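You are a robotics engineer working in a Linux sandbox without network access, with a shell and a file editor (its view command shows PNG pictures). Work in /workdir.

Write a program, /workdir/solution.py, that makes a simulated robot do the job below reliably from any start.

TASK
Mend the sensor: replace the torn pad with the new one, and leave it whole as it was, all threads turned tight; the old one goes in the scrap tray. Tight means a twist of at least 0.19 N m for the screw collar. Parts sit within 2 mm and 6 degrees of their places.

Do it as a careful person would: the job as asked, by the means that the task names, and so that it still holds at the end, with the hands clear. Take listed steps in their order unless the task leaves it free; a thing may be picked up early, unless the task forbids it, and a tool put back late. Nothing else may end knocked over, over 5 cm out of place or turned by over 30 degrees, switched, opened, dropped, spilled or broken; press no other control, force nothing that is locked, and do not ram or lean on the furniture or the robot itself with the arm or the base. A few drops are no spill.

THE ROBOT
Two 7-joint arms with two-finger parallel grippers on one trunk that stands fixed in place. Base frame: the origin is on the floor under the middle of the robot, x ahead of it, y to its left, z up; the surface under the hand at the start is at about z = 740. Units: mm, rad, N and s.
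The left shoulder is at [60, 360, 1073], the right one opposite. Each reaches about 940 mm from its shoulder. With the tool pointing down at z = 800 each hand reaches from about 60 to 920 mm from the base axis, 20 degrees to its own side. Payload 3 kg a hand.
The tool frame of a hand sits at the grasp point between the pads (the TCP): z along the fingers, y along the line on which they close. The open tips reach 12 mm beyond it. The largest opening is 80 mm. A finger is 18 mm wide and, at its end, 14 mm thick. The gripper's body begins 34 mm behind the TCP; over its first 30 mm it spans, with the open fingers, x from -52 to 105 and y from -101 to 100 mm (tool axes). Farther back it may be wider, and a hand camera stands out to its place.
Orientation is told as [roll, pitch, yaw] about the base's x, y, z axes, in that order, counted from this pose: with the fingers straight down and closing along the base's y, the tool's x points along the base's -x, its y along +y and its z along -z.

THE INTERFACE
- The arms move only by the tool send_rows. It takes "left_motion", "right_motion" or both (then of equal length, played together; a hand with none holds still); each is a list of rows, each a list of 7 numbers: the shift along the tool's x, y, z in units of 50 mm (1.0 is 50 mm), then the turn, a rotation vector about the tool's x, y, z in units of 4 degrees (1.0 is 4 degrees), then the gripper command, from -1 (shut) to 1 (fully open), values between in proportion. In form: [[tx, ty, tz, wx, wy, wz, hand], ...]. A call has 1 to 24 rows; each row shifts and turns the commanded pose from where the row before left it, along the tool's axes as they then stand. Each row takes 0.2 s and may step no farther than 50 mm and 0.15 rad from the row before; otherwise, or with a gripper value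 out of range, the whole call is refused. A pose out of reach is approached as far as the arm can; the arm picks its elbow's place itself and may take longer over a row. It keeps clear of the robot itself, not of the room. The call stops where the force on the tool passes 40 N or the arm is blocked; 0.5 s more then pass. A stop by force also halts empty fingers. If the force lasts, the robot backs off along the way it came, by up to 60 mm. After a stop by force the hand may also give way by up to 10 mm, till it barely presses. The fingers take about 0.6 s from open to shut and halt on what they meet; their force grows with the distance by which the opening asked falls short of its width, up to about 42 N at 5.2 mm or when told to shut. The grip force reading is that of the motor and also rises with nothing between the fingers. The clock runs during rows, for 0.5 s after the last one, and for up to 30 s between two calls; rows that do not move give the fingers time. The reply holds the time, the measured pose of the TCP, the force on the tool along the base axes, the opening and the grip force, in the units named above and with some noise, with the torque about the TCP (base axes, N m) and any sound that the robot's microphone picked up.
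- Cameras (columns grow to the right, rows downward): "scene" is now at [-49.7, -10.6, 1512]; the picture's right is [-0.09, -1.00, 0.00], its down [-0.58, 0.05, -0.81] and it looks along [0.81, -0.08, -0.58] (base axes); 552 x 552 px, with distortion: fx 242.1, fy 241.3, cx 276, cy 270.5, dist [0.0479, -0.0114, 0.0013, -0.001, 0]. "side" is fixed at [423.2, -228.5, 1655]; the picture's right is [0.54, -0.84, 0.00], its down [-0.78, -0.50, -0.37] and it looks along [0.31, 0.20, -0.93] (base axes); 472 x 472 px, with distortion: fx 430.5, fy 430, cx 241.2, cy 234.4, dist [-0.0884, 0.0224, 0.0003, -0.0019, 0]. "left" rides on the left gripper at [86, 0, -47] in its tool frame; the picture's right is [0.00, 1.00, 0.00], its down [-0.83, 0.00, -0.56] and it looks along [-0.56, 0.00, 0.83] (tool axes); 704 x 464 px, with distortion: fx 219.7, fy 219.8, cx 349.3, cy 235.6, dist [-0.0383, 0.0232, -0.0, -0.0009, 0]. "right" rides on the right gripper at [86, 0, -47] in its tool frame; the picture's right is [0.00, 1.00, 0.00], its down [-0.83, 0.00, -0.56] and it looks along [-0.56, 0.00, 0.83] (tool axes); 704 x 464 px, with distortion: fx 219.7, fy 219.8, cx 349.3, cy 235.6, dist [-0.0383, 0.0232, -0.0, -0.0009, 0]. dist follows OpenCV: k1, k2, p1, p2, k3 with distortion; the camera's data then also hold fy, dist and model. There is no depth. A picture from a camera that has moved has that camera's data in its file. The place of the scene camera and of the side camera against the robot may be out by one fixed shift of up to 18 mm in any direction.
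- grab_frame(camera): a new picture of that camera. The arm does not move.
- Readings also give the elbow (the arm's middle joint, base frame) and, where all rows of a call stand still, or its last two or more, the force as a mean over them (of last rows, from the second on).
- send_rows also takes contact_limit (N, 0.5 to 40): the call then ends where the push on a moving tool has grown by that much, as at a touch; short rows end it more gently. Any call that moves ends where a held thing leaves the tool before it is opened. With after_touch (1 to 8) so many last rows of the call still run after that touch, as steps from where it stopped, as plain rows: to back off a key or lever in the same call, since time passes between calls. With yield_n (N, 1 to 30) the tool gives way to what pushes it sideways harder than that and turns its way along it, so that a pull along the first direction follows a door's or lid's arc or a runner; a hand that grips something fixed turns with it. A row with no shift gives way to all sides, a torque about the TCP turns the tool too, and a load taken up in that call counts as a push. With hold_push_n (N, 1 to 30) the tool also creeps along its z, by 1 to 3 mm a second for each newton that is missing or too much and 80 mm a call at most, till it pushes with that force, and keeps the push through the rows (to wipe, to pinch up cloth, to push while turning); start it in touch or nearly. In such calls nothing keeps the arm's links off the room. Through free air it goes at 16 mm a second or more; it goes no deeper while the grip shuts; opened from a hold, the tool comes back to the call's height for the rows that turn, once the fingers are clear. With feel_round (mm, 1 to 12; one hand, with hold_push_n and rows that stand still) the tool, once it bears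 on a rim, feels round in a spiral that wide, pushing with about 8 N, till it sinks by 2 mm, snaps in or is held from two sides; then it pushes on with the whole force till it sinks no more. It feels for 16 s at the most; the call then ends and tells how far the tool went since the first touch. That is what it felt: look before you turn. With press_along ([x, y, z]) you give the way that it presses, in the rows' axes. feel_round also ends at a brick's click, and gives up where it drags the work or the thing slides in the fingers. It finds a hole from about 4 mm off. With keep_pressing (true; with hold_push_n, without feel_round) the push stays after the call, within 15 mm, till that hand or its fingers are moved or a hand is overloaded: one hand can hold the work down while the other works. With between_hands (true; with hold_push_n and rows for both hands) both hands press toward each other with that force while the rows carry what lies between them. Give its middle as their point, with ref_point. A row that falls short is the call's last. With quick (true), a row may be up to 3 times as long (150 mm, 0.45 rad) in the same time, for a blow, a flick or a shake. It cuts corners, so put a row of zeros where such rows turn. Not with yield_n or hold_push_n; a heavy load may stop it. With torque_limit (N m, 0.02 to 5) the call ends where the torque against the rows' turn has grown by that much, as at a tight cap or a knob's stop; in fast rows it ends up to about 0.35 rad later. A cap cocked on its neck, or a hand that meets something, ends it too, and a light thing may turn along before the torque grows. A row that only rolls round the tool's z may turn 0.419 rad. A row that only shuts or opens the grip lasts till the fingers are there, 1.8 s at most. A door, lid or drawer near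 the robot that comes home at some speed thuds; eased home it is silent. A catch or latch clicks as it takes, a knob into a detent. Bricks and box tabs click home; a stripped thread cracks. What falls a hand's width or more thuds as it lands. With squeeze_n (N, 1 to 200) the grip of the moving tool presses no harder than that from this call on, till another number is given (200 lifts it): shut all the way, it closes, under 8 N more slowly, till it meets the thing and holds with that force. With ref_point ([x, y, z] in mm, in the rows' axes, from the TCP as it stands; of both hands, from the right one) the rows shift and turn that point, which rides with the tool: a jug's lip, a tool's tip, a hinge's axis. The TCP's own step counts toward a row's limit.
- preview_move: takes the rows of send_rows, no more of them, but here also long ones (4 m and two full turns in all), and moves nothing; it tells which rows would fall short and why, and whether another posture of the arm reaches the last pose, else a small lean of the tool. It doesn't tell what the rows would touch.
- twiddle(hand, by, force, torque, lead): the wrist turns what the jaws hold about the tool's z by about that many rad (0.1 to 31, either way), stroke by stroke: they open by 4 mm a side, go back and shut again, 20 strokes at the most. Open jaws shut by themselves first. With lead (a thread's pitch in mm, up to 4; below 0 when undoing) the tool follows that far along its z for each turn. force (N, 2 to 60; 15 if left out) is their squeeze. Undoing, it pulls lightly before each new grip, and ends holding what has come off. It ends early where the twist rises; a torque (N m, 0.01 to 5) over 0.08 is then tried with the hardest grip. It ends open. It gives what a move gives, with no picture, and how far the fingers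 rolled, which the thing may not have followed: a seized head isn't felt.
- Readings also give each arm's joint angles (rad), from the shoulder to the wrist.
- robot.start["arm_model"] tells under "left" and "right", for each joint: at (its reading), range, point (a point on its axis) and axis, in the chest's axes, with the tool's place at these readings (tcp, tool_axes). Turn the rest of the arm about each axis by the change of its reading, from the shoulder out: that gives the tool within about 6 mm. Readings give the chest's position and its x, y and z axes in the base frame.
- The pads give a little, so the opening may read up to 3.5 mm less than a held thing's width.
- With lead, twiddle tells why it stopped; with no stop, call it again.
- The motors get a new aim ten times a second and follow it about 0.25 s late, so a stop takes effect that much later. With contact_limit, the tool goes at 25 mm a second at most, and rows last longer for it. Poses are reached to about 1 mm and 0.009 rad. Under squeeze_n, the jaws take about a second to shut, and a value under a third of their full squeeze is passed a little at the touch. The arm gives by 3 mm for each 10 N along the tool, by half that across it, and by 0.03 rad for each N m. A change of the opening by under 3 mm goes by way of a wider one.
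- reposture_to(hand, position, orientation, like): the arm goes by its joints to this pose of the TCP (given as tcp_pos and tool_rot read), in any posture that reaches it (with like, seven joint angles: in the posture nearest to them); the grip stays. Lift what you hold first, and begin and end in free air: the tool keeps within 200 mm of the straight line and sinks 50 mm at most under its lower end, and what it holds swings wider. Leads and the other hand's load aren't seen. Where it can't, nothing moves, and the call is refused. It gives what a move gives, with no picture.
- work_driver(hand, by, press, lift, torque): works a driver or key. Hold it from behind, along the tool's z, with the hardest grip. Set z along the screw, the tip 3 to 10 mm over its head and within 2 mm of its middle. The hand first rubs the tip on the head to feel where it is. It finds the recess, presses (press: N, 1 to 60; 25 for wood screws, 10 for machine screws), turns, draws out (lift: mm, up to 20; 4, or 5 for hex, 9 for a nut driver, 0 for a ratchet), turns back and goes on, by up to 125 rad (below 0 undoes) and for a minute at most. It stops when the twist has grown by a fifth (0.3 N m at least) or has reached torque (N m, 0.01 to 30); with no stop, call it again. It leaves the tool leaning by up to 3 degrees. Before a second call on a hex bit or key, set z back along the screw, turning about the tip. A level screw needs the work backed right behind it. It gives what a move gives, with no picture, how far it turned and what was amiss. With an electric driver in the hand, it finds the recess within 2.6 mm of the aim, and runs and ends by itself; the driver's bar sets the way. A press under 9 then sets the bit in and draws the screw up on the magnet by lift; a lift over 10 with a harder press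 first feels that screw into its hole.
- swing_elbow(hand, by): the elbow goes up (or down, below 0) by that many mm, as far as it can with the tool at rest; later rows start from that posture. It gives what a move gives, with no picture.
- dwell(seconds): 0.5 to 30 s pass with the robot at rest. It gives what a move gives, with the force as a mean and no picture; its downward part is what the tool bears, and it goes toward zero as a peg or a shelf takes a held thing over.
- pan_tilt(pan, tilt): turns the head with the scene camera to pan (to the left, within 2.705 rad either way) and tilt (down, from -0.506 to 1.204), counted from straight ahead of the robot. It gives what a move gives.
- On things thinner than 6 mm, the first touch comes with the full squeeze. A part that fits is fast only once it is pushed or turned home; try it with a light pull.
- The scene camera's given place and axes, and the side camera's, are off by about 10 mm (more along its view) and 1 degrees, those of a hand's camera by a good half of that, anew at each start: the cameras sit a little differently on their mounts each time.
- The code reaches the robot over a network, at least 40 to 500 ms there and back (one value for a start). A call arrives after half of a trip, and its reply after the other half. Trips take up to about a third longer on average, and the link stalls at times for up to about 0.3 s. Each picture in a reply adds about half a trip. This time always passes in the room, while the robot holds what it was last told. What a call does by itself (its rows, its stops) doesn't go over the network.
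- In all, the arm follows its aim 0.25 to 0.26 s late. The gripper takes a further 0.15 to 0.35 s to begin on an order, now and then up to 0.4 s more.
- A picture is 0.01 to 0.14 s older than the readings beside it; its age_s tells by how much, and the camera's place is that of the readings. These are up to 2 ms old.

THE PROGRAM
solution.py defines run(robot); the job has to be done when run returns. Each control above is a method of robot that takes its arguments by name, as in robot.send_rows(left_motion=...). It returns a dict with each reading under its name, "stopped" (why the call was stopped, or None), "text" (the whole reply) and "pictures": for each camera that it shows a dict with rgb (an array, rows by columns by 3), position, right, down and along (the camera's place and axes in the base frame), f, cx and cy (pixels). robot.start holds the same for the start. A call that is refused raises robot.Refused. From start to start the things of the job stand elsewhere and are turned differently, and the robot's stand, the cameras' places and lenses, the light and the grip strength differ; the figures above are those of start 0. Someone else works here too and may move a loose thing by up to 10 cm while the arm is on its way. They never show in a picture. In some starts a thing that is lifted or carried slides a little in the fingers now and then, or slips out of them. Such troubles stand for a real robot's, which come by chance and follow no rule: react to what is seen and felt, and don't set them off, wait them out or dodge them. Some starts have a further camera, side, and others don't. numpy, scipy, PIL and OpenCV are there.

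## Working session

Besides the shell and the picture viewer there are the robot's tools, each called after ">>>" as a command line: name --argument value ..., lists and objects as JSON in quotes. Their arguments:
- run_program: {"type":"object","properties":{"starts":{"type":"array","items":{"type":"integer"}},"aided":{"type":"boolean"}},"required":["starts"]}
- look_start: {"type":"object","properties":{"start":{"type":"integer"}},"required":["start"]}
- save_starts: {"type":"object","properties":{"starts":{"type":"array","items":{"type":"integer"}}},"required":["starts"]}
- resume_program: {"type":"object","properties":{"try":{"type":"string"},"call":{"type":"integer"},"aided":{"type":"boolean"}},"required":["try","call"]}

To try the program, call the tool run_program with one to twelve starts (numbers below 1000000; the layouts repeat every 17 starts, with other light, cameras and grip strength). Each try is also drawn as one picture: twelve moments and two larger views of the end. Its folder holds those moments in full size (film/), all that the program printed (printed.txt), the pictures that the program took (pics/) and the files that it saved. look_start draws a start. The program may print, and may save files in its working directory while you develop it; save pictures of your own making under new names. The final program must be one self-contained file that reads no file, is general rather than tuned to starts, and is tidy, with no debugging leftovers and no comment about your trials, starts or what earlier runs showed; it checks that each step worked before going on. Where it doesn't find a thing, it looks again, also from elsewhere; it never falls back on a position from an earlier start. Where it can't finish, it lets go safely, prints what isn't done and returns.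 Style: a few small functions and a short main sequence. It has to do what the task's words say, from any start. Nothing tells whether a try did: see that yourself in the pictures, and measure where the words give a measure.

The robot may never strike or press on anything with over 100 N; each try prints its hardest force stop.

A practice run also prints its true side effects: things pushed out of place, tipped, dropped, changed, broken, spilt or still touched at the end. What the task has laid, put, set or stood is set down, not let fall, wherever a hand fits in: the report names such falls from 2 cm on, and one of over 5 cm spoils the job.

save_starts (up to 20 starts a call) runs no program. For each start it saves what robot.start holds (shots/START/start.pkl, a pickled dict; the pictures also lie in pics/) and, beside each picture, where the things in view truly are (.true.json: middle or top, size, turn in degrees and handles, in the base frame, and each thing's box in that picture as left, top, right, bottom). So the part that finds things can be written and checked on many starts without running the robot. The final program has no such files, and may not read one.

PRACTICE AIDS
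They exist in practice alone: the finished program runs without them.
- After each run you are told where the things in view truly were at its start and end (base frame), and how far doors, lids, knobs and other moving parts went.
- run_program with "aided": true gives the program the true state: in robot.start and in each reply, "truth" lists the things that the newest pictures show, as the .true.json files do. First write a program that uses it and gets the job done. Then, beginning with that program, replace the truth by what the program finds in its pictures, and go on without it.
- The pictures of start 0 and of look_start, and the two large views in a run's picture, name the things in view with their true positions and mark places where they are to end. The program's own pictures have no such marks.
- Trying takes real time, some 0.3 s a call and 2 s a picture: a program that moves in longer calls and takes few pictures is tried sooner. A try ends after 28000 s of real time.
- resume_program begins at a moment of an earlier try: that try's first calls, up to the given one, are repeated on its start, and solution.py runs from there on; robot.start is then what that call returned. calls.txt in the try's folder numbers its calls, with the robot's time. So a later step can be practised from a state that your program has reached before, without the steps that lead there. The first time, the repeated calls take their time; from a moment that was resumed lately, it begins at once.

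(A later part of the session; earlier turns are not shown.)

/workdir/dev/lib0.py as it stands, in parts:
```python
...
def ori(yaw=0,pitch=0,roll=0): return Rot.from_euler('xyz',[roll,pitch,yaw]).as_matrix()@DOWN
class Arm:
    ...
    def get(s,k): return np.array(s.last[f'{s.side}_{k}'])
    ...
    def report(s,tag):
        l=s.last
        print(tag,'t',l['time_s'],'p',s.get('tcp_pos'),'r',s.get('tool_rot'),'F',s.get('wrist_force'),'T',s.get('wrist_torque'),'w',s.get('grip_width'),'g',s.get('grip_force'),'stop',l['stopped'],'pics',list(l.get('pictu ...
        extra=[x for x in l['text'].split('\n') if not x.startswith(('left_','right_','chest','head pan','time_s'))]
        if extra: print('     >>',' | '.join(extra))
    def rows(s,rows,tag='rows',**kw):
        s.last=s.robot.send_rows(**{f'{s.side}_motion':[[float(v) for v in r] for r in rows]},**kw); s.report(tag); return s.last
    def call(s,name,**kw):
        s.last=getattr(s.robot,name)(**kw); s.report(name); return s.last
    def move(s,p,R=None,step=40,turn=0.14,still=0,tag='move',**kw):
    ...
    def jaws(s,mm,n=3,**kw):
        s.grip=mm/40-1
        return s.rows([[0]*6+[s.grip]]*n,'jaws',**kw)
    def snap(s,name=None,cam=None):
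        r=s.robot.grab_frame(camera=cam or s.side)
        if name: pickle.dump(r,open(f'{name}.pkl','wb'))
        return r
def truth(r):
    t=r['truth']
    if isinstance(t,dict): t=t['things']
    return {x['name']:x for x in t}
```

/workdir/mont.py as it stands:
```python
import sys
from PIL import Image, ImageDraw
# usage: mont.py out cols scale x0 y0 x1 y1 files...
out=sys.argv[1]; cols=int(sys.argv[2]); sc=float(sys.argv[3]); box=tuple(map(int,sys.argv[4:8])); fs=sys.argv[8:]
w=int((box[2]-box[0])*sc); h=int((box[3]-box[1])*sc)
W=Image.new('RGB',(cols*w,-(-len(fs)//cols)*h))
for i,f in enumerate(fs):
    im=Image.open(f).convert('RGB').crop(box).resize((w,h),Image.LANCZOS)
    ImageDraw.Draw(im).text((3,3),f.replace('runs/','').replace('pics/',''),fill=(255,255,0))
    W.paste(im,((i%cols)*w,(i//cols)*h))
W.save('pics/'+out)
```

```bash
cd /workdir; cat $(ls -d runs/* | tail -1)/printed.txt
```

```text
move t 2.4 p [ 721.1 -148.9  899.8] r [-0.002  0.003 -0.002] F [-0.9 -0.5  0.2] T [ 0.05 -0.01 -0.03] w 79.8 g 0.0 stop None pics []
     >> right joints allow a turn about the tool's z of: [2.094, -4.363]
rows t 4.0 p [ 721.1 -148.8  900.4] r [0. 0. 0.] F [ 0.4 -0.1 -0.6] T [ 0.01 -0.02  0.02] w 79.8 g 0.0 stop None pics []
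     >> right joints allow a turn about the tool's z of: [2.094, -4.363]
rows t 5.6 p [ 721.1 -148.8  900.4] r [0. 0. 0.] F [0.4 0.5 0. ] T [-0.02 -0.03  0.02] w 79.8 g 0.0 stop None pics []
     >> right joints allow a turn about the tool's z of: [2.094, -4.363]
move t 6.9 p [ 719.8 -149.7  899.2] r [0. 0. 0.] F [-0.3  0.1 -0.8] T [-0.04 -0.02 -0.02] w 79.8 g 0.0 stop None pics []
     >> right joints allow a turn about the tool's z of: [2.094, -4.363]
move t 8.1 p [ 719.8 -150.7  899.2] r [0. 0. 0.] F [-0.4  0.  -0.1] T [-0.02  0.02 -0.01] w 79.8 g 0.1 stop None pics []
     >> right joints allow a turn about the tool's z of: [2.094, -4.363]
move t 9.9 p [ 719.8 -152.6  851.6] r [0. 0. 0.] F [ 0.1  0.1 -0.1] T [ 0.01 -0.01 -0.02] w 79.8 g 0.0 stop None pics []
     >> right joints allow a turn about the tool's z of: [2.094, -4.363]
move t 11.5 p [ 720.2 -149.7  849.5] r [0. 0. 0.] F [-0.7  0.2  0.3] T [0.01 0.01 0.01] w 79.8 g 0.0 stop None pics []
     >> right joints allow a turn about the tool's z of: [2.094, -4.363]
move t 13.6 p [ 718.8 -149.1  805.9] r [0. 0. 0.] F [ 0.1 -0.3 -0.6] T [ 0.02 -0.03 -0.01] w 79.8 g 0.0 stop None pics []
     >> right joints allow a turn about the tool's z of: [2.094, -4.363]
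jaws t 18.0 p [ 718.9 -150.2  806.1] r [-0.002  0.    -0.002] F [-0.1 -2.8  0.6] T [ 0.   -0.03  0.04] w 57.9 g 16.4 stop None pics []
     >> right joints allow a turn about the tool's z of: [2.094, -4.363]
twiddle t 37.7 p [ 720.9 -150.1  806.8] r [-2.000e-03  2.000e-03  3.127e+00] F [ 0.5 -1.1  0.3] T [0.02 0.01 0.03] w 72.5 g 0.1 stop None pics []
     >> fingers rolled: -3.142 | strokes: 3
      * new pad [783.0, -282.0, 755.0] 145.0 0 [740.0, 770.0]
      * clamp ring [720.0, -150.0, 810.0] -90.0 0 [806.0, 815.0]
      * screw collar [720.0, -150.0, 803.0] 90.0 0 [787.0, 820.0]
      * torn pad [720.0, -150.0, 807.0] -90.0 0 [792.0, 822.0]
twiddle t 58.3 p [ 720.  -150.2  807.6] r [ 2.000e-03 -2.000e-03  3.133e+00] F [0.2 0.5 0.1] T [-0.02 -0.04  0.03] w 72.5 g 0.2 stop None pics []
     >> fingers rolled: -3.142 | strokes: 2
      * new pad [783.0, -282.0, 755.0] 145.0 0 [740.0, 770.0]
      * clamp ring [720.0, -150.0, 810.0] -90.0 0 [806.0, 815.0]
      * screw collar [720.0, -150.0, 804.0] -90.0 0 [788.0, 820.0]
      * torn pad [720.0, -150.0, 807.0] -90.0 0 [792.0, 822.0]
twiddle t 79.1 p [ 720.4 -150.1  808.5] r [4.000e-03 2.000e-03 3.131e+00] F [-0.3  0.4 -0.4] T [ 0.03 -0.05 -0.01] w 72.5 g 0.1 stop None pics []
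     >> fingers rolled: -3.142 | strokes: 2
      * new pad [783.0, -282.0, 755.0] 145.0 0 [740.0, 770.0]
      * clamp ring [720.0, -150.0, 810.0] -90.0 0 [806.0, 815.0]
      * screw collar [720.0, -150.0, 805.0] 90.0 0 [788.0, 821.0]
      * torn pad [720.0, -150.0, 807.0] -90.0 0 [792.0, 822.0]
twiddle t 99.2 p [ 720.3 -150.2  809.4] r [-2.000e-03  9.000e-03  3.133e+00] F [0.5 0.  0.4] T [ 0.   -0.01  0.02] w 72.6 g 0.1 stop None pics []
     >> fingers rolled: -3.142 | strokes: 2
      * new pad [783.0, -282.0, 755.0] 145.0 0 [740.0, 770.0]
      * clamp ring [720.0, -150.0, 810.0] -90.0 0 [806.0, 815.0]
      * screw collar [720.0, -150.0, 805.0] -90.0 0 [789.0, 822.0]
      * torn pad [720.0, -150.0, 807.0] -90.0 0 [792.0, 822.0]
```

```bash
cd /workdir; sed -i "s/'chest','head pan','time_s'/'chest','head pan','time_s','right joints','left joints'/" dev/lib0.py; cat >> dev/lib0.py <<'E'
def show(r):
    for n,t in truth(r).items():
        if n in('screw collar','clamp ring','torn pad','new pad'): print('      *',n,t['centre'],t['yaw'],t['tilt'],t['foot_top_z'])
E
cat > dev/e3.py <<'E'
def run(robot):
    a=Arm(robot,'right')
    for i in range(6):
        r=a.call('twiddle',hand='right',by=-6.28,force=25,lead=-1.5)
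        print(r.keys())
        show(a.snap())
        if a.get('grip_width')<62: break
E
cat dev/lib0.py dev/e3.py > solution.py
```

```text
(no output)
```

>>> resume_program --try "003_start0" --call 19 --aided true

```text
start 0: the program ran to its end; ended at 181 s after 4 calls; force stops 1, the hardest at 40 N; side effects: ts collar is still touched; picture: runs/004_start0/film.png
truly, at the start (base frame, mm): new pad middle [783.0, -282.0, 755.0], turned 145.0 degrees; clamp ring middle [720.0, -150.0, 810.0], turned -90.0 degrees; screw collar middle [720.0, -150.0, 802.0], turned -90.0 degrees; torn pad middle [720.0, -150.0, 807.0], turned -90.0 degrees; scrap top [698.0, 128.0, 744.0], turned -62.0 degrees; spares dish middle [592.0, -343.0, 747.0], turned -81.0 degrees; cradle bracket middle [480.0, -210.0, 760.0], turned 91.0 degrees; scrap tray middle [698.0, 128.0, 754.0], turned -62.0 degrees
truly, at the end (base frame, mm): new pad middle [783.0, -282.0, 755.0], turned 145.0 degrees; clamp ring middle [720.0, -150.0, 810.0], turned -90.0 degrees; screw collar middle [720.0, -150.0, 807.0], turned -130.0 degrees; torn pad middle [720.0, -150.0, 807.0], turned -90.0 degrees; scrap top [698.0, 128.0, 744.0], turned -62.0 degrees; touch sensor leaflet middle [934.0, -184.0, 873.0], turned -89.0 degrees; spares dish middle [592.0, -343.0, 747.0], turned -81.0 degrees; cradle bracket middle [480.0, -210.0, 760.0], turned 91.0 degrees; scrap tray middle [698.0, 128.0, 754.0], turned -62.0 degrees
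twiddle t 134.1 p [ 718.6 -150.2  810.8] r [-0.016  0.009  3.126] F [-0.5  0.5 -0.1] T [ 0.03  0.   -0.01] w 72.7 g 0.1 stop None pics []
     >> fingers rolled: -6.283 | strokes: 3
dict_keys(['stopped', 'text', 'time_s', 'left_tcp_pos', 'left_tool_rot', 'left_wrist_force', 'left_mean force', 'left_wrist_torque', 'left_grip_width', 'left_grip_force', 'left_joint angles', 'left_elbow', 'right_tcp_pos', 'right_tool_rot', 'right_wrist_force', 'right_mean force', 'right_wrist_torque', 'right_grip_width', 'right_grip_force', 'right_joint angles', 'right_elbow', 'chest position', 'chest axes', 'head pan, tilt', 'fingers rolled', 'strokes', 'truth', 'pictures'])
      * new pad [783.0, -282.0, 755.0] 145.0 0 [740.0, 770.0]
      * clamp ring [720.0, -150.0, 810.0] -90.0 0 [806.0, 815.0]
      * screw collar [720.0, -150.0, 807.0] -90.0 0 [790.0, 823.0]
      * torn pad [720.0, -150.0, 807.0] -90.0 0 [792.0, 822.0]
twiddle t 179.7 p [ 720.2 -150.4  812.7] r [-0.007 -0.023  2.075] F [ 4.5  1.6 -2.3] T [-0.19  0.33  0.04] w 57.6 g 23.6 stop the force on the tool passed its limit at 40 N (the readings are from after the stop); the commanded pose is now the measured one pics []
     >> stops so far: 1, the hardest at 40 N | stopped: the force on the tool passed its limit at 40 N (the readings are from after the stop); the commanded pose is now the measured one | fingers rolled: -6.283 | strokes: 5
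dict_keys(['stopped', 'text', 'time_s', 'left_tcp_pos', 'left_tool_rot', 'left_wrist_force', 'left_wrist_torque', 'left_grip_width', 'left_grip_force', 'left_joint angles', 'left_elbow', 'right_tcp_pos', 'right_tool_rot', 'right_wrist_force', 'right_wrist_torque', 'right_grip_width', 'right_grip_force', 'right_joint angles', 'right_elbow', 'chest position', 'chest axes', 'head pan, tilt', 'stops so far', 'fingers rolled', 'strokes', 'truth', 'pictures'])
      * new pad [783.0, -282.0, 755.0] 145.0 0 [740.0, 770.0]
      * clamp ring [720.0, -150.0, 810.0] -90.0 0 [806.0, 815.0]
      * screw collar [720.0, -150.0, 807.0] -130.0 0 [790.0, 823.0]
      * torn pad [720.0, -150.0, 807.0] -90.0 0 [792.0, 822.0]
```

```bash
cd /workdir; cat $(ls -d runs/* | tail -1)/printed.txt
```

```text
twiddle t 134.1 p [ 718.6 -150.2  810.8] r [-0.016  0.009  3.126] F [-0.5  0.5 -0.1] T [ 0.03  0.   -0.01] w 72.7 g 0.1 stop None pics []
     >> fingers rolled: -6.283 | strokes: 3
dict_keys(['stopped', 'text', 'time_s', 'left_tcp_pos', 'left_tool_rot', 'left_wrist_force', 'left_mean force', 'left_wrist_torque', 'left_grip_width', 'left_grip_force', 'left_joint angles', 'left_elbow', 'right_tcp_pos', 'right_tool_rot', 'right_wrist_force', 'right_mean force', 'right_wrist_torque', 'right_grip_width', 'right_grip_force', 'right_joint angles', 'right_elbow', 'chest position', 'chest axes', 'head pan, tilt', 'fingers rolled', 'strokes', 'truth', 'pictures'])
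      * new pad [783.0, -282.0, 755.0] 145.0 0 [740.0, 770.0]
      * clamp ring [720.0, -150.0, 810.0] -90.0 0 [806.0, 815.0]
      * screw collar [720.0, -150.0, 807.0] -90.0 0 [790.0, 823.0]
      * torn pad [720.0, -150.0, 807.0] -90.0 0 [792.0, 822.0]
twiddle t 179.7 p [ 720.2 -150.4  812.7] r [-0.007 -0.023  2.075] F [ 4.5  1.6 -2.3] T [-0.19  0.33  0.04] w 57.6 g 23.6 stop the force on the tool passed its limit at 40 N (the readings are from after the stop); the commanded pose is now the measured one pics []
     >> stops so far: 1, the hardest at 40 N | stopped: the force on the tool passed its limit at 40 N (the readings are from after the stop); the commanded pose is now the measured one | fingers rolled: -6.283 | strokes: 5
dict_keys(['stopped', 'text', 'time_s', 'left_tcp_pos', 'left_tool_rot', 'left_wrist_force', 'left_wrist_torque', 'left_grip_width', 'left_grip_force', 'left_joint angles', 'left_elbow', 'right_tcp_pos', 'right_tool_rot', 'right_wrist_force', 'right_wrist_torque', 'right_grip_width', 'right_grip_force', 'right_joint angles', 'right_elbow', 'chest position', 'chest axes', 'head pan, tilt', 'stops so far', 'fingers rolled', 'strokes', 'truth', 'pictures'])
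      * new pad [783.0, -282.0, 755.0] 145.0 0 [740.0, 770.0]
      * clamp ring [720.0, -150.0, 810.0] -90.0 0 [806.0, 815.0]
      * screw collar [720.0, -150.0, 807.0] -130.0 0 [790.0, 823.0]
      * torn pad [720.0, -150.0, 807.0] -90.0 0 [792.0, 822.0]
```

View /workdir/runs/004_start0/film.png

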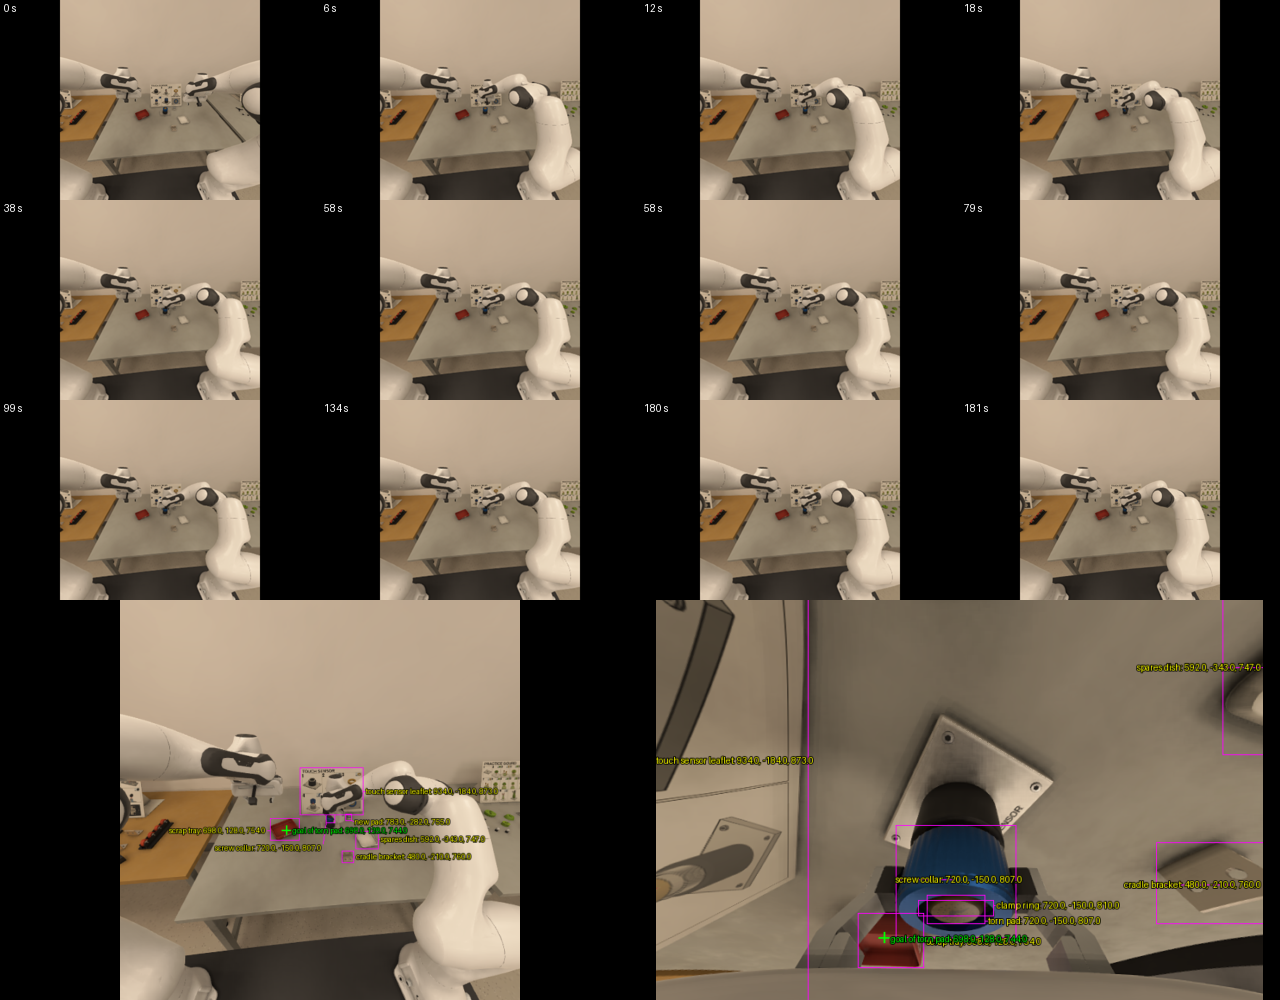

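```bash
cd /workdir; ls runs/004_start0/*; cat runs/004_start0/calls.txt
```

```text
runs/004_start0/calls.txt
runs/004_start0/film.png
runs/004_start0/printed.txt
runs/004_start0/solution.py

runs/004_start0/film:
00_0s.png
01_6s.png
02_12s.png
03_18s.png
04_38s.png
05_58s.png
06_58s.png
07_79s.png
08_99s.png
09_134s.png
10_180s.png
11_181s.png

runs/004_start0/pics:
027_right.json
027_right.png
030_right.json
030_right.png
033_right.json
033_right.png
1 2.4 s send_rows
2 4.0 s send_rows
3 5.6 s send_rows
4 6.9 s send_rows
5 8.1 s send_rows
6 9.9 s send_rows
7 11.5 s send_rows
8 13.6 s send_rows
9 14.1 s grab_frame
10 18.0 s send_rows
11 18.5 s grab_frame
12 37.7 s twiddle
13 38.2 s grab_frame
14 58.3 s twiddle
15 58.8 s grab_frame
16 79.1 s twiddle
17 79.6 s grab_frame
18 99.2 s twiddle
19 99.8 s grab_frame
20 134.1 s twiddle
21 134.6 s grab_frame
22 179.7 s twiddle
23 180.3 s grab_frame
```

```bash
cd /workdir; cat >> dev/lib0.py <<'E'
def settle(a,p,R,tol=0.4,n=4):
    for i in range(n):
        if np.linalg.norm(a.pos-p)<tol: break
        a.move(p,R,tag='settle')
E
cat > dev/e4.py <<'E'
def run(robot):
    T=truth(robot.start)
    a=Arm(robot,'right')
    c=np.array(T['screw collar']['centre']); n=np.array(T['new pad']['centre'])
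    a.move([c[0],c[1],880],ori()); a.snap()
    a.grip=70/40-1
    a.move([c[0],c[1],850],ori(-1.57))
    z=806
    for k in range(8):
        a.move([c[0],c[1],z],ori(-1.57),step=20)
        settle(a,[c[0],c[1],z],ori(-1.57),tol=0.7,n=2)
        a.jaws(0,1,squeeze_n=200 if k==0 else 25)
        a.rows([[0,0,-0.75/9/50,0,0,-20/4,-1]]*9+[[0]*6+[-1]]*2,'turn'); show(a.last)
        z+=0.75
        if k>=4:
            a.rows([[0,0,-1/50,0,0,0,-1]]*8,'pull',contact_limit=5); show(a.last)
            if not a.last['stopped']: break
        a.jaws(70,1)
        a.rows([[0,0,0,0,0,20/4,a.grip]]*9,'back')
    else: return
    a.move([c[0],c[1],860],step=10); show(a.snap('up'))
    a.move([c[0],c[1],860],ori()); show(a.snap('up2'))
E
cat dev/lib0.py dev/e4.py > solution.py
```

```text
(no output)
```

>>> run_program --starts '[0]' --aided true

```text
start 0: the program crashed; ended at 4 s after 3 calls; force stops 0; side effects: none; picture: runs/005_start0/film.png
truly, at the start (base frame, mm): new pad middle [783.0, -282.0, 755.0], turned 145.0 degrees; clamp ring middle [720.0, -150.0, 810.0], turned -90.0 degrees; screw collar middle [720.0, -150.0, 802.0], turned -90.0 degrees; torn pad middle [720.0, -150.0, 807.0], turned -90.0 degrees; scrap top [698.0, 128.0, 744.0], turned -62.0 degrees; spares dish middle [592.0, -343.0, 747.0], turned -81.0 degrees; cradle bracket middle [480.0, -210.0, 760.0], turned 91.0 degrees; scrap tray middle [698.0, 128.0, 754.0], turned -62.0 degrees
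truly, at the end (base frame, mm): new pad middle [783.0, -282.0, 755.0], turned 145.0 degrees; clamp ring middle [720.0, -150.0, 810.0], turned -90.0 degrees; screw collar middle [720.0, -150.0, 802.0], turned -90.0 degrees; torn pad middle [720.0, -150.0, 807.0], turned -90.0 degrees; scrap top [698.0, 128.0, 744.0], turned -62.0 degrees; touch sensor leaflet middle [934.0, -184.0, 873.0], turned -89.0 degrees; spares dish middle [592.0, -343.0, 747.0], turned -81.0 degrees; cradle bracket middle [480.0, -210.0, 760.0], turned 91.0 degrees; scrap tray middle [698.0, 128.0, 754.0], turned -62.0 degrees
move t 2.4 p [ 720.9 -148.6  880.5] r [-0.002  0.002  0.   ] F [-0.3 -0.7  0.6] T [-0.02  0.    0.01] w 79.8 g 0.1 stop None pics []
Traceback (most recent call last):
  File "solution.py", line 61, in run
    a.move([c[0],c[1],850],ori(-1.57))
    ~~~~~~^^^^^^^^^^^^^^^^^^^^^^^^^^^^
  File "solution.py", line 34, in move
    r=s.rows(rows[i:i+24],tag,**kw)
  File "solution.py", line 19, in rows
    s.last=s.robot.send_rows(**{f'{s.side}_motion':[[float(v) for v in r] for r in rows]},**kw); s.report(tag); return s.last
           ~~~~~~~~~~~~~~~~~^^^^^^^^^^^^^^^^^^^^^^^^^^^^^^^^^^^^^^^^^^^^^^^^^^^^^^^^^^^^^^^^^^^
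Refused: row 1 steps farther than a row can; nothing moved
```

```bash
cd /workdir; cat $(ls -d runs/* | tail -1)/printed.txt | grep -v 'new pad\|torn pad\|clamp'
```

```text
move t 2.4 p [ 720.9 -148.6  880.5] r [-0.002  0.002  0.   ] F [-0.3 -0.7  0.6] T [-0.02  0.    0.01] w 79.8 g 0.1 stop None pics []
Traceback (most recent call last):
  File "solution.py", line 61, in run
    a.move([c[0],c[1],850],ori(-1.57))
    ~~~~~~^^^^^^^^^^^^^^^^^^^^^^^^^^^^
  File "solution.py", line 34, in move
    r=s.rows(rows[i:i+24],tag,**kw)
  File "solution.py", line 19, in rows
    s.last=s.robot.send_rows(**{f'{s.side}_motion':[[float(v) for v in r] for r in rows]},**kw); s.report(tag); return s.last
           ~~~~~~~~~~~~~~~~~^^^^^^^^^^^^^^^^^^^^^^^^^^^^^^^^^^^^^^^^^^^^^^^^^^^^^^^^^^^^^^^^^^^
Refused: row 1 steps farther than a row can; nothing moved
```

```bash
cd /workdir; sed -i "s/        if np.linalg.norm(w\[:2\])<0.02: turn=0.35\n//" dev/lib0.py; sed -i '/turn=0.35/d' dev/lib0.py
cat > dev/e4.py <<'E'
def run(robot):
    T=truth(robot.start)
    a=Arm(robot,'right')
    c=np.array(T['screw collar']['centre']); n=np.array(T['new pad']['centre'])
    a.move([c[0],c[1],880],ori()); a.snap()
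    a.grip=70/40-1
    mixed=True
    for row in ([0,0,-0.1/50,0,0,-5,a.grip],[0.01,0,0,0,0,-5,a.grip],[0,0,0,0.05,0,-5,a.grip],[0,0,0.2,0,0,5,a.grip]):
        try: a.rows([row],'test')
        except robot.Refused as e:
            print('refused',row,e)
            if row[2]<0: mixed=False
    print(robot.preview_move(right_motion=[[0,0,0,0,0,-5,1]]*3)['text'])
    a.move([c[0],c[1],850],ori(-1.57))
    z=806
    for k in range(8):
        a.move([c[0],c[1],z],ori(-1.57),step=20)
        settle(a,[c[0],c[1],z],ori(-1.57),tol=0.7,n=2)
        a.jaws(0,1,squeeze_n=200 if k==0 else 25)
        if mixed: a.rows([[0,0,-0.75/9/50,0,0,-20/4,-1]]*9+[[0]*6+[-1]]*2,'turn')
        else: a.rows(([[0,0,0,0,0,-20/4,-1]]*3+[[0,0,-0.25/50,0,0,0,-1]])*3+[[0]*6+[-1]]*2,'turn')
        show(a.last)
        z+=0.75
        if k>=4:
            a.rows([[0,0,-1/50,0,0,0,-1]]*8,'pull',contact_limit=5); show(a.last)
            if not a.last['stopped']: break
        a.jaws(70,1)
        a.rows([[0,0,0,0,0,20/4,a.grip]]*9,'back')
    else: return
    a.move([c[0],c[1],860],step=10); show(a.snap('up'))
    a.move([c[0],c[1],860],ori()); show(a.snap('up2'))
E
cat dev/lib0.py dev/e4.py > solution.py
```

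```text
(no output)
```

>>> run_program --starts '[0]' --aided true

```text
start 0: the program ran to its end; ended at 92 s after 46 calls; force stops 0; side effects: ts collar is still touched; picture: runs/006_start0/film.png
truly, at the start (base frame, mm): new pad middle [783.0, -282.0, 755.0], turned 145.0 degrees; clamp ring middle [720.0, -150.0, 810.0], turned -90.0 degrees; screw collar middle [720.0, -150.0, 802.0], turned -90.0 degrees; torn pad middle [720.0, -150.0, 807.0], turned -90.0 degrees; scrap top [698.0, 128.0, 744.0], turned -62.0 degrees; spares dish middle [592.0, -343.0, 747.0], turned -81.0 degrees; cradle bracket middle [480.0, -210.0, 760.0], turned 91.0 degrees; scrap tray middle [698.0, 128.0, 754.0], turned -62.0 degrees
truly, at the end (base frame, mm): new pad middle [783.0, -282.0, 755.0], turned 145.0 degrees; clamp ring middle [720.0, -150.0, 810.0], turned -90.0 degrees; screw collar middle [719.0, -152.0, 856.0], turned -179.0 degrees; torn pad middle [720.0, -150.0, 807.0], turned -90.0 degrees; scrap top [698.0, 128.0, 744.0], turned -62.0 degrees; touch sensor leaflet middle [934.0, -184.0, 873.0], turned -89.0 degrees; spares dish middle [592.0, -343.0, 747.0], turned -81.0 degrees; cradle bracket middle [480.0, -210.0, 760.0], turned 91.0 degrees; scrap tray middle [698.0, 128.0, 754.0], turned -62.0 degrees
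right hand): the force on the tool changed by as much as was asked; the commanded pose now lies on the row's line, as far along as the tool got
      * new pad [783.0, -282.0, 755.0] 145.0 0 [740.0, 770.0]
      * clamp ring [720.0, -150.0, 810.0] -90.0 0 [806.0, 815.0]
      * screw collar [720.0, -150.0, 806.0] 91.0 0 [790.0, 823.0]
      * torn pad [720.0, -150.0, 807.0] -90.0 0 [792.0, 822.0]
jaws t 72.8 p [ 720.2 -149.9  810.2] r [0.002 0.002 1.573] F [-0.2  0.2  0.1] T [-0.01  0.03  0.01] w 69.9 g 0.0 stop None pics []
back t 75.8 p [ 720.1 -149.6  811. ] r [-0.002  0.004 -1.567] F [-0.1  0.7 -0.2] T [-0.02  0.03 -0.01] w 69.9 g 0.0 stop None pics []
move t 77.0 p [ 720.3 -150.3  809.9] r [-0.002 -0.005 -1.574] F [-0.1 -0.3  0.3] T [ 0.01 -0.01  0.  ] w 69.9 g 0.0 stop None pics []
jaws t 78.8 p [ 720.  -150.3  809.8] r [-0.002 -0.005 -1.574] F [ 2.1  1.2 -1. ] T [0.07 0.29 0.01] w 57.8 g 26.1 stop None pics []
turn t 82.0 p [ 719.7 -150.3  810.8] r [-0.002  0.005  1.573] F [-0.5  2.4  0.9] T [ 0.06 -0.06  0.02] w 57.8 g 25.5 stop None pics []
      * new pad [783.0, -282.0, 755.0] 145.0 0 [740.0, 770.0]
      * clamp ring [720.0, -150.0, 810.0] -90.0 0 [806.0, 815.0]
      * screw collar [720.0, -150.0, 807.0] -88.0 0 [790.0, 824.0]
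      * torn pad [720.0, -150.0, 807.0] -90.0 0 [792.0, 822.0]
pull t 84.6 p [ 720.4 -149.4  817.2] r [-0.003  0.007  1.573] F [ 0.2  0.9 -1.5] T [-0.02 -0.02 -0.02] w 57.8 g 25.5 stop None pics []
      * new pad [783.0, -282.0, 755.0] 145.0 0 [740.0, 770.0]
      * clamp ring [720.0, -150.0, 810.0] -90.0 0 [806.0, 815.0]
      * screw collar [720.0, -150.0, 814.0] -89.0 0 [797.0, 830.0]
      * torn pad [720.0, -150.0, 807.0] -90.0 0 [792.0, 822.0]
move t 86.7 p [ 719.5 -150.2  861.5] r [-0.003  0.009  1.573] F [ 0.7 -0.3 -0.1] T [ 0.01  0.04 -0.01] w 57.8 g 24.7 stop None pics []
      * new pad [783.0, -282.0, 755.0] 145.0 0 [740.0, 770.0]
      * clamp ring [720.0, -150.0, 810.0] -90.0 0 [806.0, 815.0]
      * screw collar [720.0, -151.0, 857.0] -89.0 0 [841.0, 874.0]
      * torn pad [720.0, -150.0, 807.0] -90.0 0 [792.0, 822.0]
move t 90.9 p [ 719.2 -152.   859.8] r [ 0.007 -0.002  0.004] F [ 0.2  1.2 -0.6] T [-0.04 -0.02  0.02] w 57.8 g 24.7 stop None pics []
      * new pad [783.0, -282.0, 755.0] 145.0 0 [740.0, 770.0]
      * clamp ring [720.0, -150.0, 810.0] -90.0 0 [806.0, 815.0]
      * screw collar [719.0, -152.0, 856.0] -179.0 1 [839.0, 873.0]
      * torn pad [720.0, -150.0, 807.0] -90.0 0 [792.0, 822.0]
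```

```bash
cd /workdir; cat $(ls -d runs/* | tail -1)/printed.txt | grep -v 'new pad\|torn pad\|clamp'
```

```text
move t 2.4 p [ 720.8 -148.4  880.3] r [-0.002  0.002  0.   ] F [-0.5 -0.5  0.4] T [-0.04 -0.01  0.01] w 79.8 g 0.1 stop None pics []
test t 4.9 p [ 720.6 -148.2  879.9] r [-0.002  0.     0.353] F [ 0.3 -0.8 -0.3] T [ 0.02 -0.01 -0.02] w 70.1 g 0.0 stop None pics []
test t 6.2 p [ 719.6 -149.4  879.7] r [-0.003  0.     0.703] F [0.3 0.3 0.4] T [ 0.02  0.   -0.04] w 70.1 g 0.1 stop None pics []
test t 7.3 p [ 719.5 -148.6  879.8] r [-0.004  0.002  1.056] F [ 0.1 -0.5 -0.8] T [-0.05 -0.02  0.  ] w 70.1 g 0.1 stop None pics []
refused [0, 0, 0.2, 0, 0, 5, 0.75] row 1 steps farther than a row can; nothing moved
every row is in reach
move t 13.1 p [ 720.  -150.9  849. ] r [ 0.002  0.    -1.581] F [ 0.8 -0.1 -0.3] T [-0.03  0.03 -0.03] w 70.1 g 0.0 stop None pics []
move t 14.8 p [ 720.2 -151.6  806.8] r [ 0.002 -0.002 -1.571] F [-0.4 -0.4  0.6] T [-0.02 -0.01  0.  ] w 70.1 g 0.1 stop None pics []
settle t 16.0 p [ 720.2 -150.1  805.9] r [ 0.    -0.002 -1.569] F [0.2 0.3 0.3] T [-0.02  0.03  0.01] w 70.1 g 0.1 stop None pics []
jaws t 18.2 p [ 720.1 -150.1  806. ] r [ 0.    -0.002 -1.569] F [ 0.2  0.4 -0.2] T [-0.01 -0.02  0.01] w 57.6 g 42.5 stop None pics []
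turn t 21.4 p [ 719.9 -149.9  806.9] r [0.   0.   1.58] F [-1.2 -3.7  1.5] T [-0.17  0.05  0.02] w 57.6 g 42.3 stop None pics []
      * screw collar [720.0, -150.0, 803.0] 90.0 0 [787.0, 820.0]
jaws t 23.8 p [ 719.9 -149.9  806.9] r [0.   0.   1.58] F [ 0.   0.5 -0.3] T [ 0.   -0.01  0.  ] w 69.7 g 0.0 stop None pics []
back t 26.6 p [ 720.1 -149.4  806.2] r [ 0.     0.005 -1.572] F [-1.   0.3  0.7] T [0.   0.02 0.03] w 69.7 g 0.0 stop None pics []
move t 27.8 p [ 720.1 -150.5  806.8] r [ 0.    -0.003 -1.563] F [0.7 0.8 0. ] T [-0.02  0.02  0.  ] w 69.7 g 0.1 stop None pics []
jaws t 29.8 p [ 720.  -150.3  806.6] r [ 0.    -0.003 -1.563] F [ 0.8 -1.   1.1] T [-0.03  0.01 -0.04] w 57.9 g 24.4 stop None pics []
turn t 33.0 p [ 720.  -149.8  807.6] r [-0.002  0.003  1.578] F [-0.4  0.  -0.4] T [ 0.02 -0.05  0.03] w 57.9 g 24.1 stop None pics []
      * screw collar [720.0, -150.0, 804.0] -90.0 0 [787.0, 820.0]
jaws t 34.6 p [ 720.  -149.8  807.6] r [-0.002  0.003  1.578] F [ 0.5  0.  -0.1] T [0.04 0.01 0.02] w 69.9 g 0.0 stop None pics []
back t 37.4 p [ 719.3 -149.   807. ] r [-0.004  0.002 -1.574] F [ 1.  -0.2  0.4] T [-0.01 -0.01  0.  ] w 69.9 g 0.0 stop None pics []
move t 38.7 p [ 720.3 -151.4  808. ] r [-0.003  0.002 -1.566] F [ 0.6 -0.4  0.1] T [ 0.03 -0.03  0.  ] w 69.9 g 0.1 stop None pics []
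settle t 39.9 p [ 720.4 -150.3  808.2] r [ 0.006 -0.009 -1.566] F [-0.4 -0.3  0.9] T [-0.03 -0.02 -0.02] w 69.9 g 0.0 stop None pics []
settle t 41.2 p [ 720.2 -148.9  807.1] r [-0.004  0.002 -1.564] F [ 0.5  0.2 -0.4] T [-0.04  0.02 -0.02] w 69.9 g 0.1 stop None pics []
jaws t 43.1 p [ 720.  -149.3  807.2] r [-0.003  0.002 -1.572] F [-0.8 -0.4  0.4] T [0.01 0.04 0.03] w 57.8 g 25.0 stop None pics []
turn t 46.3 p [ 720.  -150.8  807.8] r [-0.002 -0.002  1.576] F [-2.1 -2.9 -1.8] T [-0.01 -0.1   0.07] w 57.8 g 25.4 stop None pics []
      * screw collar [720.0, -150.0, 805.0] 91.0 0 [788.0, 821.0]
jaws t 47.9 p [ 720.1 -148.9  808.4] r [-0.002 -0.002  1.576] F [-0.3  0.7  0.3] T [ 0.   -0.01  0.  ] w 69.8 g 0.1 stop None pics []
back t 50.7 p [ 719.6 -148.5  808.7] r [-0.005  0.    -1.574] F [-1.1  0.8 -0.4] T [-0.08 -0.04  0.03] w 69.8 g 0.1 stop None pics []
move t 52.0 p [ 720.3 -150.4  808.3] r [ 0.005  0.002 -1.569] F [-0.9 -0.5 -0.2] T [ 0.   -0.01  0.02] w 69.8 g 0.1 stop None pics []
jaws t 53.8 p [ 719.9 -150.5  808.2] r [ 0.003  0.002 -1.569] F [-4.  -0.3  0.1] T [-0.01  0.   -0.03] w 57.8 g 25.4 stop None pics []
turn t 57.0 p [ 720.  -149.7  808.9] r [ 0.002 -0.003  1.578] F [-2.9 -0.2  0.5] T [0.   0.24 0.  ] w 57.8 g 25.5 stop None pics []
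      * screw collar [720.0, -150.0, 805.0] -89.0 0 [789.0, 822.0]
jaws t 58.8 p [ 720.9 -150.   808.9] r [-0.007 -0.002  1.578] F [ 0.1  0.3 -0.3] T [ 0.   -0.03  0.  ] w 69.8 g 0.0 stop None pics []
back t 61.7 p [ 720.  -150.   809.2] r [ 0.002  0.    -1.57 ] F [-0.9  1.2 -0.6] T [ 0.   -0.02  0.04] w 69.8 g 0.0 stop None pics []
move t 62.9 p [ 720.2 -150.6  808.6] r [ 0.002  0.002 -1.567] F [ 0.1 -0.2 -0.7] T [-0.02 -0.02  0.  ] w 69.8 g 0.0 stop None pics []
settle t 64.2 p [ 720.3 -150.2  809.6] r [ 0.002  0.002 -1.567] F [-0.4  0.2  0.2] T [ 0.    0.03 -0.02] w 69.8 g 0.0 stop None pics []
jaws t 66.2 p [ 720.1 -150.2  809.6] r [ 0.002  0.002 -1.567] F [0.2 0.2 0.1] T [ 0.    0.01 -0.04] w 57.6 g 24.5 stop None pics []
turn t 69.4 p [ 720.2 -149.9  810.2] r [0.002 0.002 1.573] F [-0.5 -0.4  1.8] T [0.02 0.01 0.03] w 57.6 g 23.7 stop None pics []
      * screw collar [720.0, -150.0, 806.0] 91.0 0 [790.0, 823.0]
pull t 71.2 p [ 720.2 -149.9  810.2] r [0.002 0.002 1.573] F [-0.5 -0.3  0.4] T [-0.01  0.    0.04] w 57.6 g 23.7 stop stopped in row 4 (right hand): the force on the tool changed by as much as was asked; the commanded pose now lies on the row's line, as far along as the tool got pics []
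     >> stopped in row 4 (right hand): the force on the tool changed by as much as was asked; the commanded pose now lies on the row's line, as far along as the tool got
      * screw collar [720.0, -150.0, 806.0] 91.0 0 [790.0, 823.0]
jaws t 72.8 p [ 720.2 -149.9  810.2] r [0.002 0.002 1.573] F [-0.2  0.2  0.1] T [-0.01  0.03  0.01] w 69.9 g 0.0 stop None pics []
back t 75.8 p [ 720.1 -149.6  811. ] r [-0.002  0.004 -1.567] F [-0.1  0.7 -0.2] T [-0.02  0.03 -0.01] w 69.9 g 0.0 stop None pics []
move t 77.0 p [ 720.3 -150.3  809.9] r [-0.002 -0.005 -1.574] F [-0.1 -0.3  0.3] T [ 0.01 -0.01  0.  ] w 69.9 g 0.0 stop None pics []
jaws t 78.8 p [ 720.  -150.3  809.8] r [-0.002 -0.005 -1.574] F [ 2.1  1.2 -1. ] T [0.07 0.29 0.01] w 57.8 g 26.1 stop None pics []
turn t 82.0 p [ 719.7 -150.3  810.8] r [-0.002  0.005  1.573] F [-0.5  2.4  0.9] T [ 0.06 -0.06  0.02] w 57.8 g 25.5 stop None pics []
      * screw collar [720.0, -150.0, 807.0] -88.0 0 [790.0, 824.0]
pull t 84.6 p [ 720.4 -149.4  817.2] r [-0.003  0.007  1.573] F [ 0.2  0.9 -1.5] T [-0.02 -0.02 -0.02] w 57.8 g 25.5 stop None pics []
      * screw collar [720.0, -150.0, 814.0] -89.0 0 [797.0, 830.0]
move t 86.7 p [ 719.5 -150.2  861.5] r [-0.003  0.009  1.573] F [ 0.7 -0.3 -0.1] T [ 0.01  0.04 -0.01] w 57.8 g 24.7 stop None pics []
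      * screw collar [720.0, -151.0, 857.0] -89.0 0 [841.0, 874.0]
move t 90.9 p [ 719.2 -152.   859.8] r [ 0.007 -0.002  0.004] F [ 0.2  1.2 -0.6] T [-0.04 -0.02  0.02] w 57.8 g 24.7 stop None pics []
      * screw collar [719.0, -152.0, 856.0] -179.0 1 [839.0, 873.0]
```

```bash
cd /workdir; P=runs/006_start0/pics; ls $P; python3 mont.py m1.png 2 2.8 190 100 510 464 $(ls $P/*_right.png | tail -2)
```

```text
000_left.json
000_left.png
000_right.json
000_right.png
000_scene.json
000_scene.png
000_side.json
000_side.png
002_right.json
002_right.png
057_right.json
057_right.png
060_right.json
060_right.png
```

View /workdir/pics/m1.png

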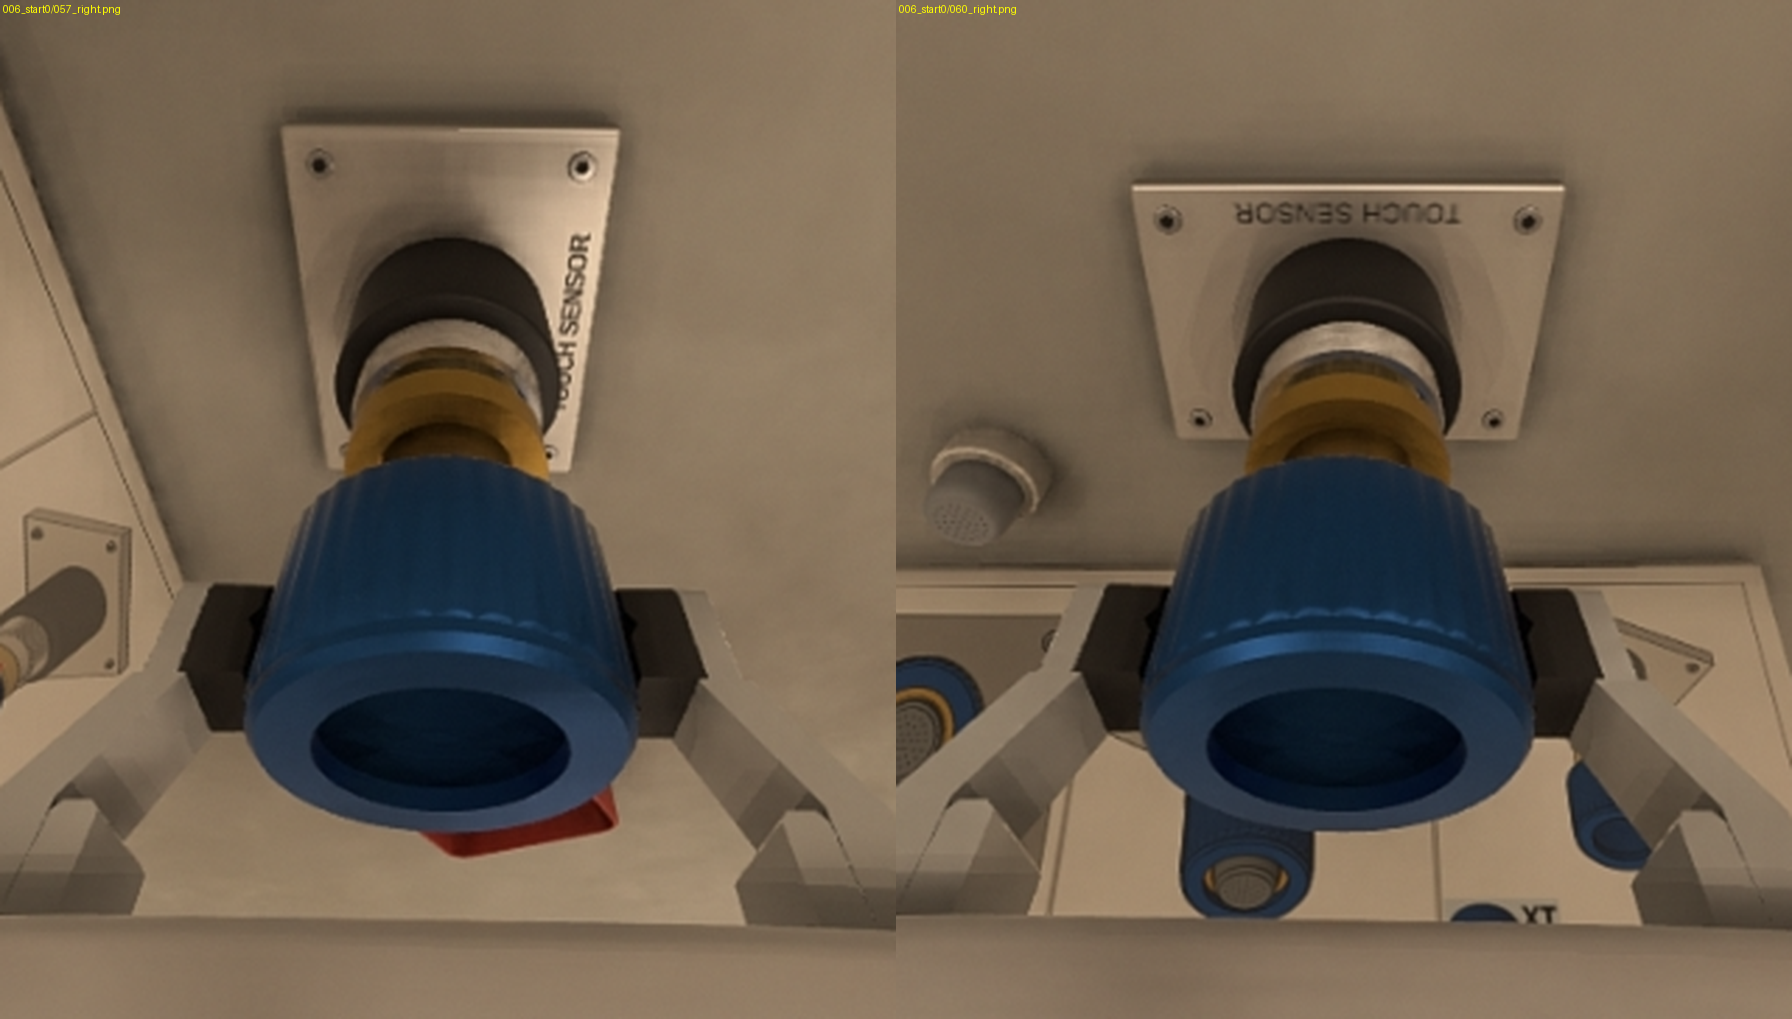

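```bash
cd /workdir; cat > dev/e5.py <<'E'
def views(a,c,name,z=850):
    a.move([c[0]+30,c[1],z],ori()); a.snap(name+'1')
def run(robot):
    a=Arm(robot,'right',-1)
    c=np.array([720,-150.]); n=np.array([783,-282.])
    a.move([600,-80,860],ori())
    a.move([600,-80,768],ori())
    a.rows([[0,0,2/50,0,0,0,-1]]*8,'down',contact_limit=4); show(a.last)
    a.jaws(80,1)
    a.move([600,-80,850],ori())
    a.move([c[0]+40,c[1],850],ori()); a.snap('s1')
    a.move([c[0],c[1],845],ori())
    a.jaws(60,1)
    a.move([c[0],c[1],816],ori(),step=15); settle(a,[c[0],c[1],816],ori(),0.7,2); show(a.snap('s2'))
    a.jaws(0,1,squeeze_n=15); show(a.snap('s3'))
    a.rows([[0,0,-2/50,0,0,0,-1]]*12,'pull',contact_limit=8); show(a.snap('s4'))
    a.move([c[0],c[1],860],ori())
    a.move([610,-190,860],ori())
    a.move([610,-190,758],ori())
    a.rows([[0,0,2/50,0,0,0,-1]]*8,'down',contact_limit=4); show(a.snap('r1'))
    a.jaws(60,1); show(a.snap('r2'))
    a.move([610,-190,850],ori())
    a.move([c[0]+40,c[1],850],ori()); a.snap('s5')
    a.move([c[0],c[1],845],ori())
    a.move([c[0],c[1],816],ori(),step=15); settle(a,[c[0],c[1],816],ori(),0.7,2); show(a.snap('s6'))
    a.jaws(0,1,squeeze_n=10); show(a.snap('s7'))
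    a.rows([[0,0,-2/50,0,0,0,-1]]*12,'pull',contact_limit=8); show(a.snap('s8'))
    a.move([c[0]+40,c[1],850],ori()); a.snap('s9')
    a.move([c[0]+75,c[1],860],ori()); a.snap('s10')
    a.move([c[0],c[1],860],ori()); a.snap('s11')
E
cat dev/lib0.py dev/e5.py > solution.py
```

```text
(no output)
```

>>> resume_program --try "006_start0" --call 46 --aided true

```text
refused: call: 1 to 45 in that try
```

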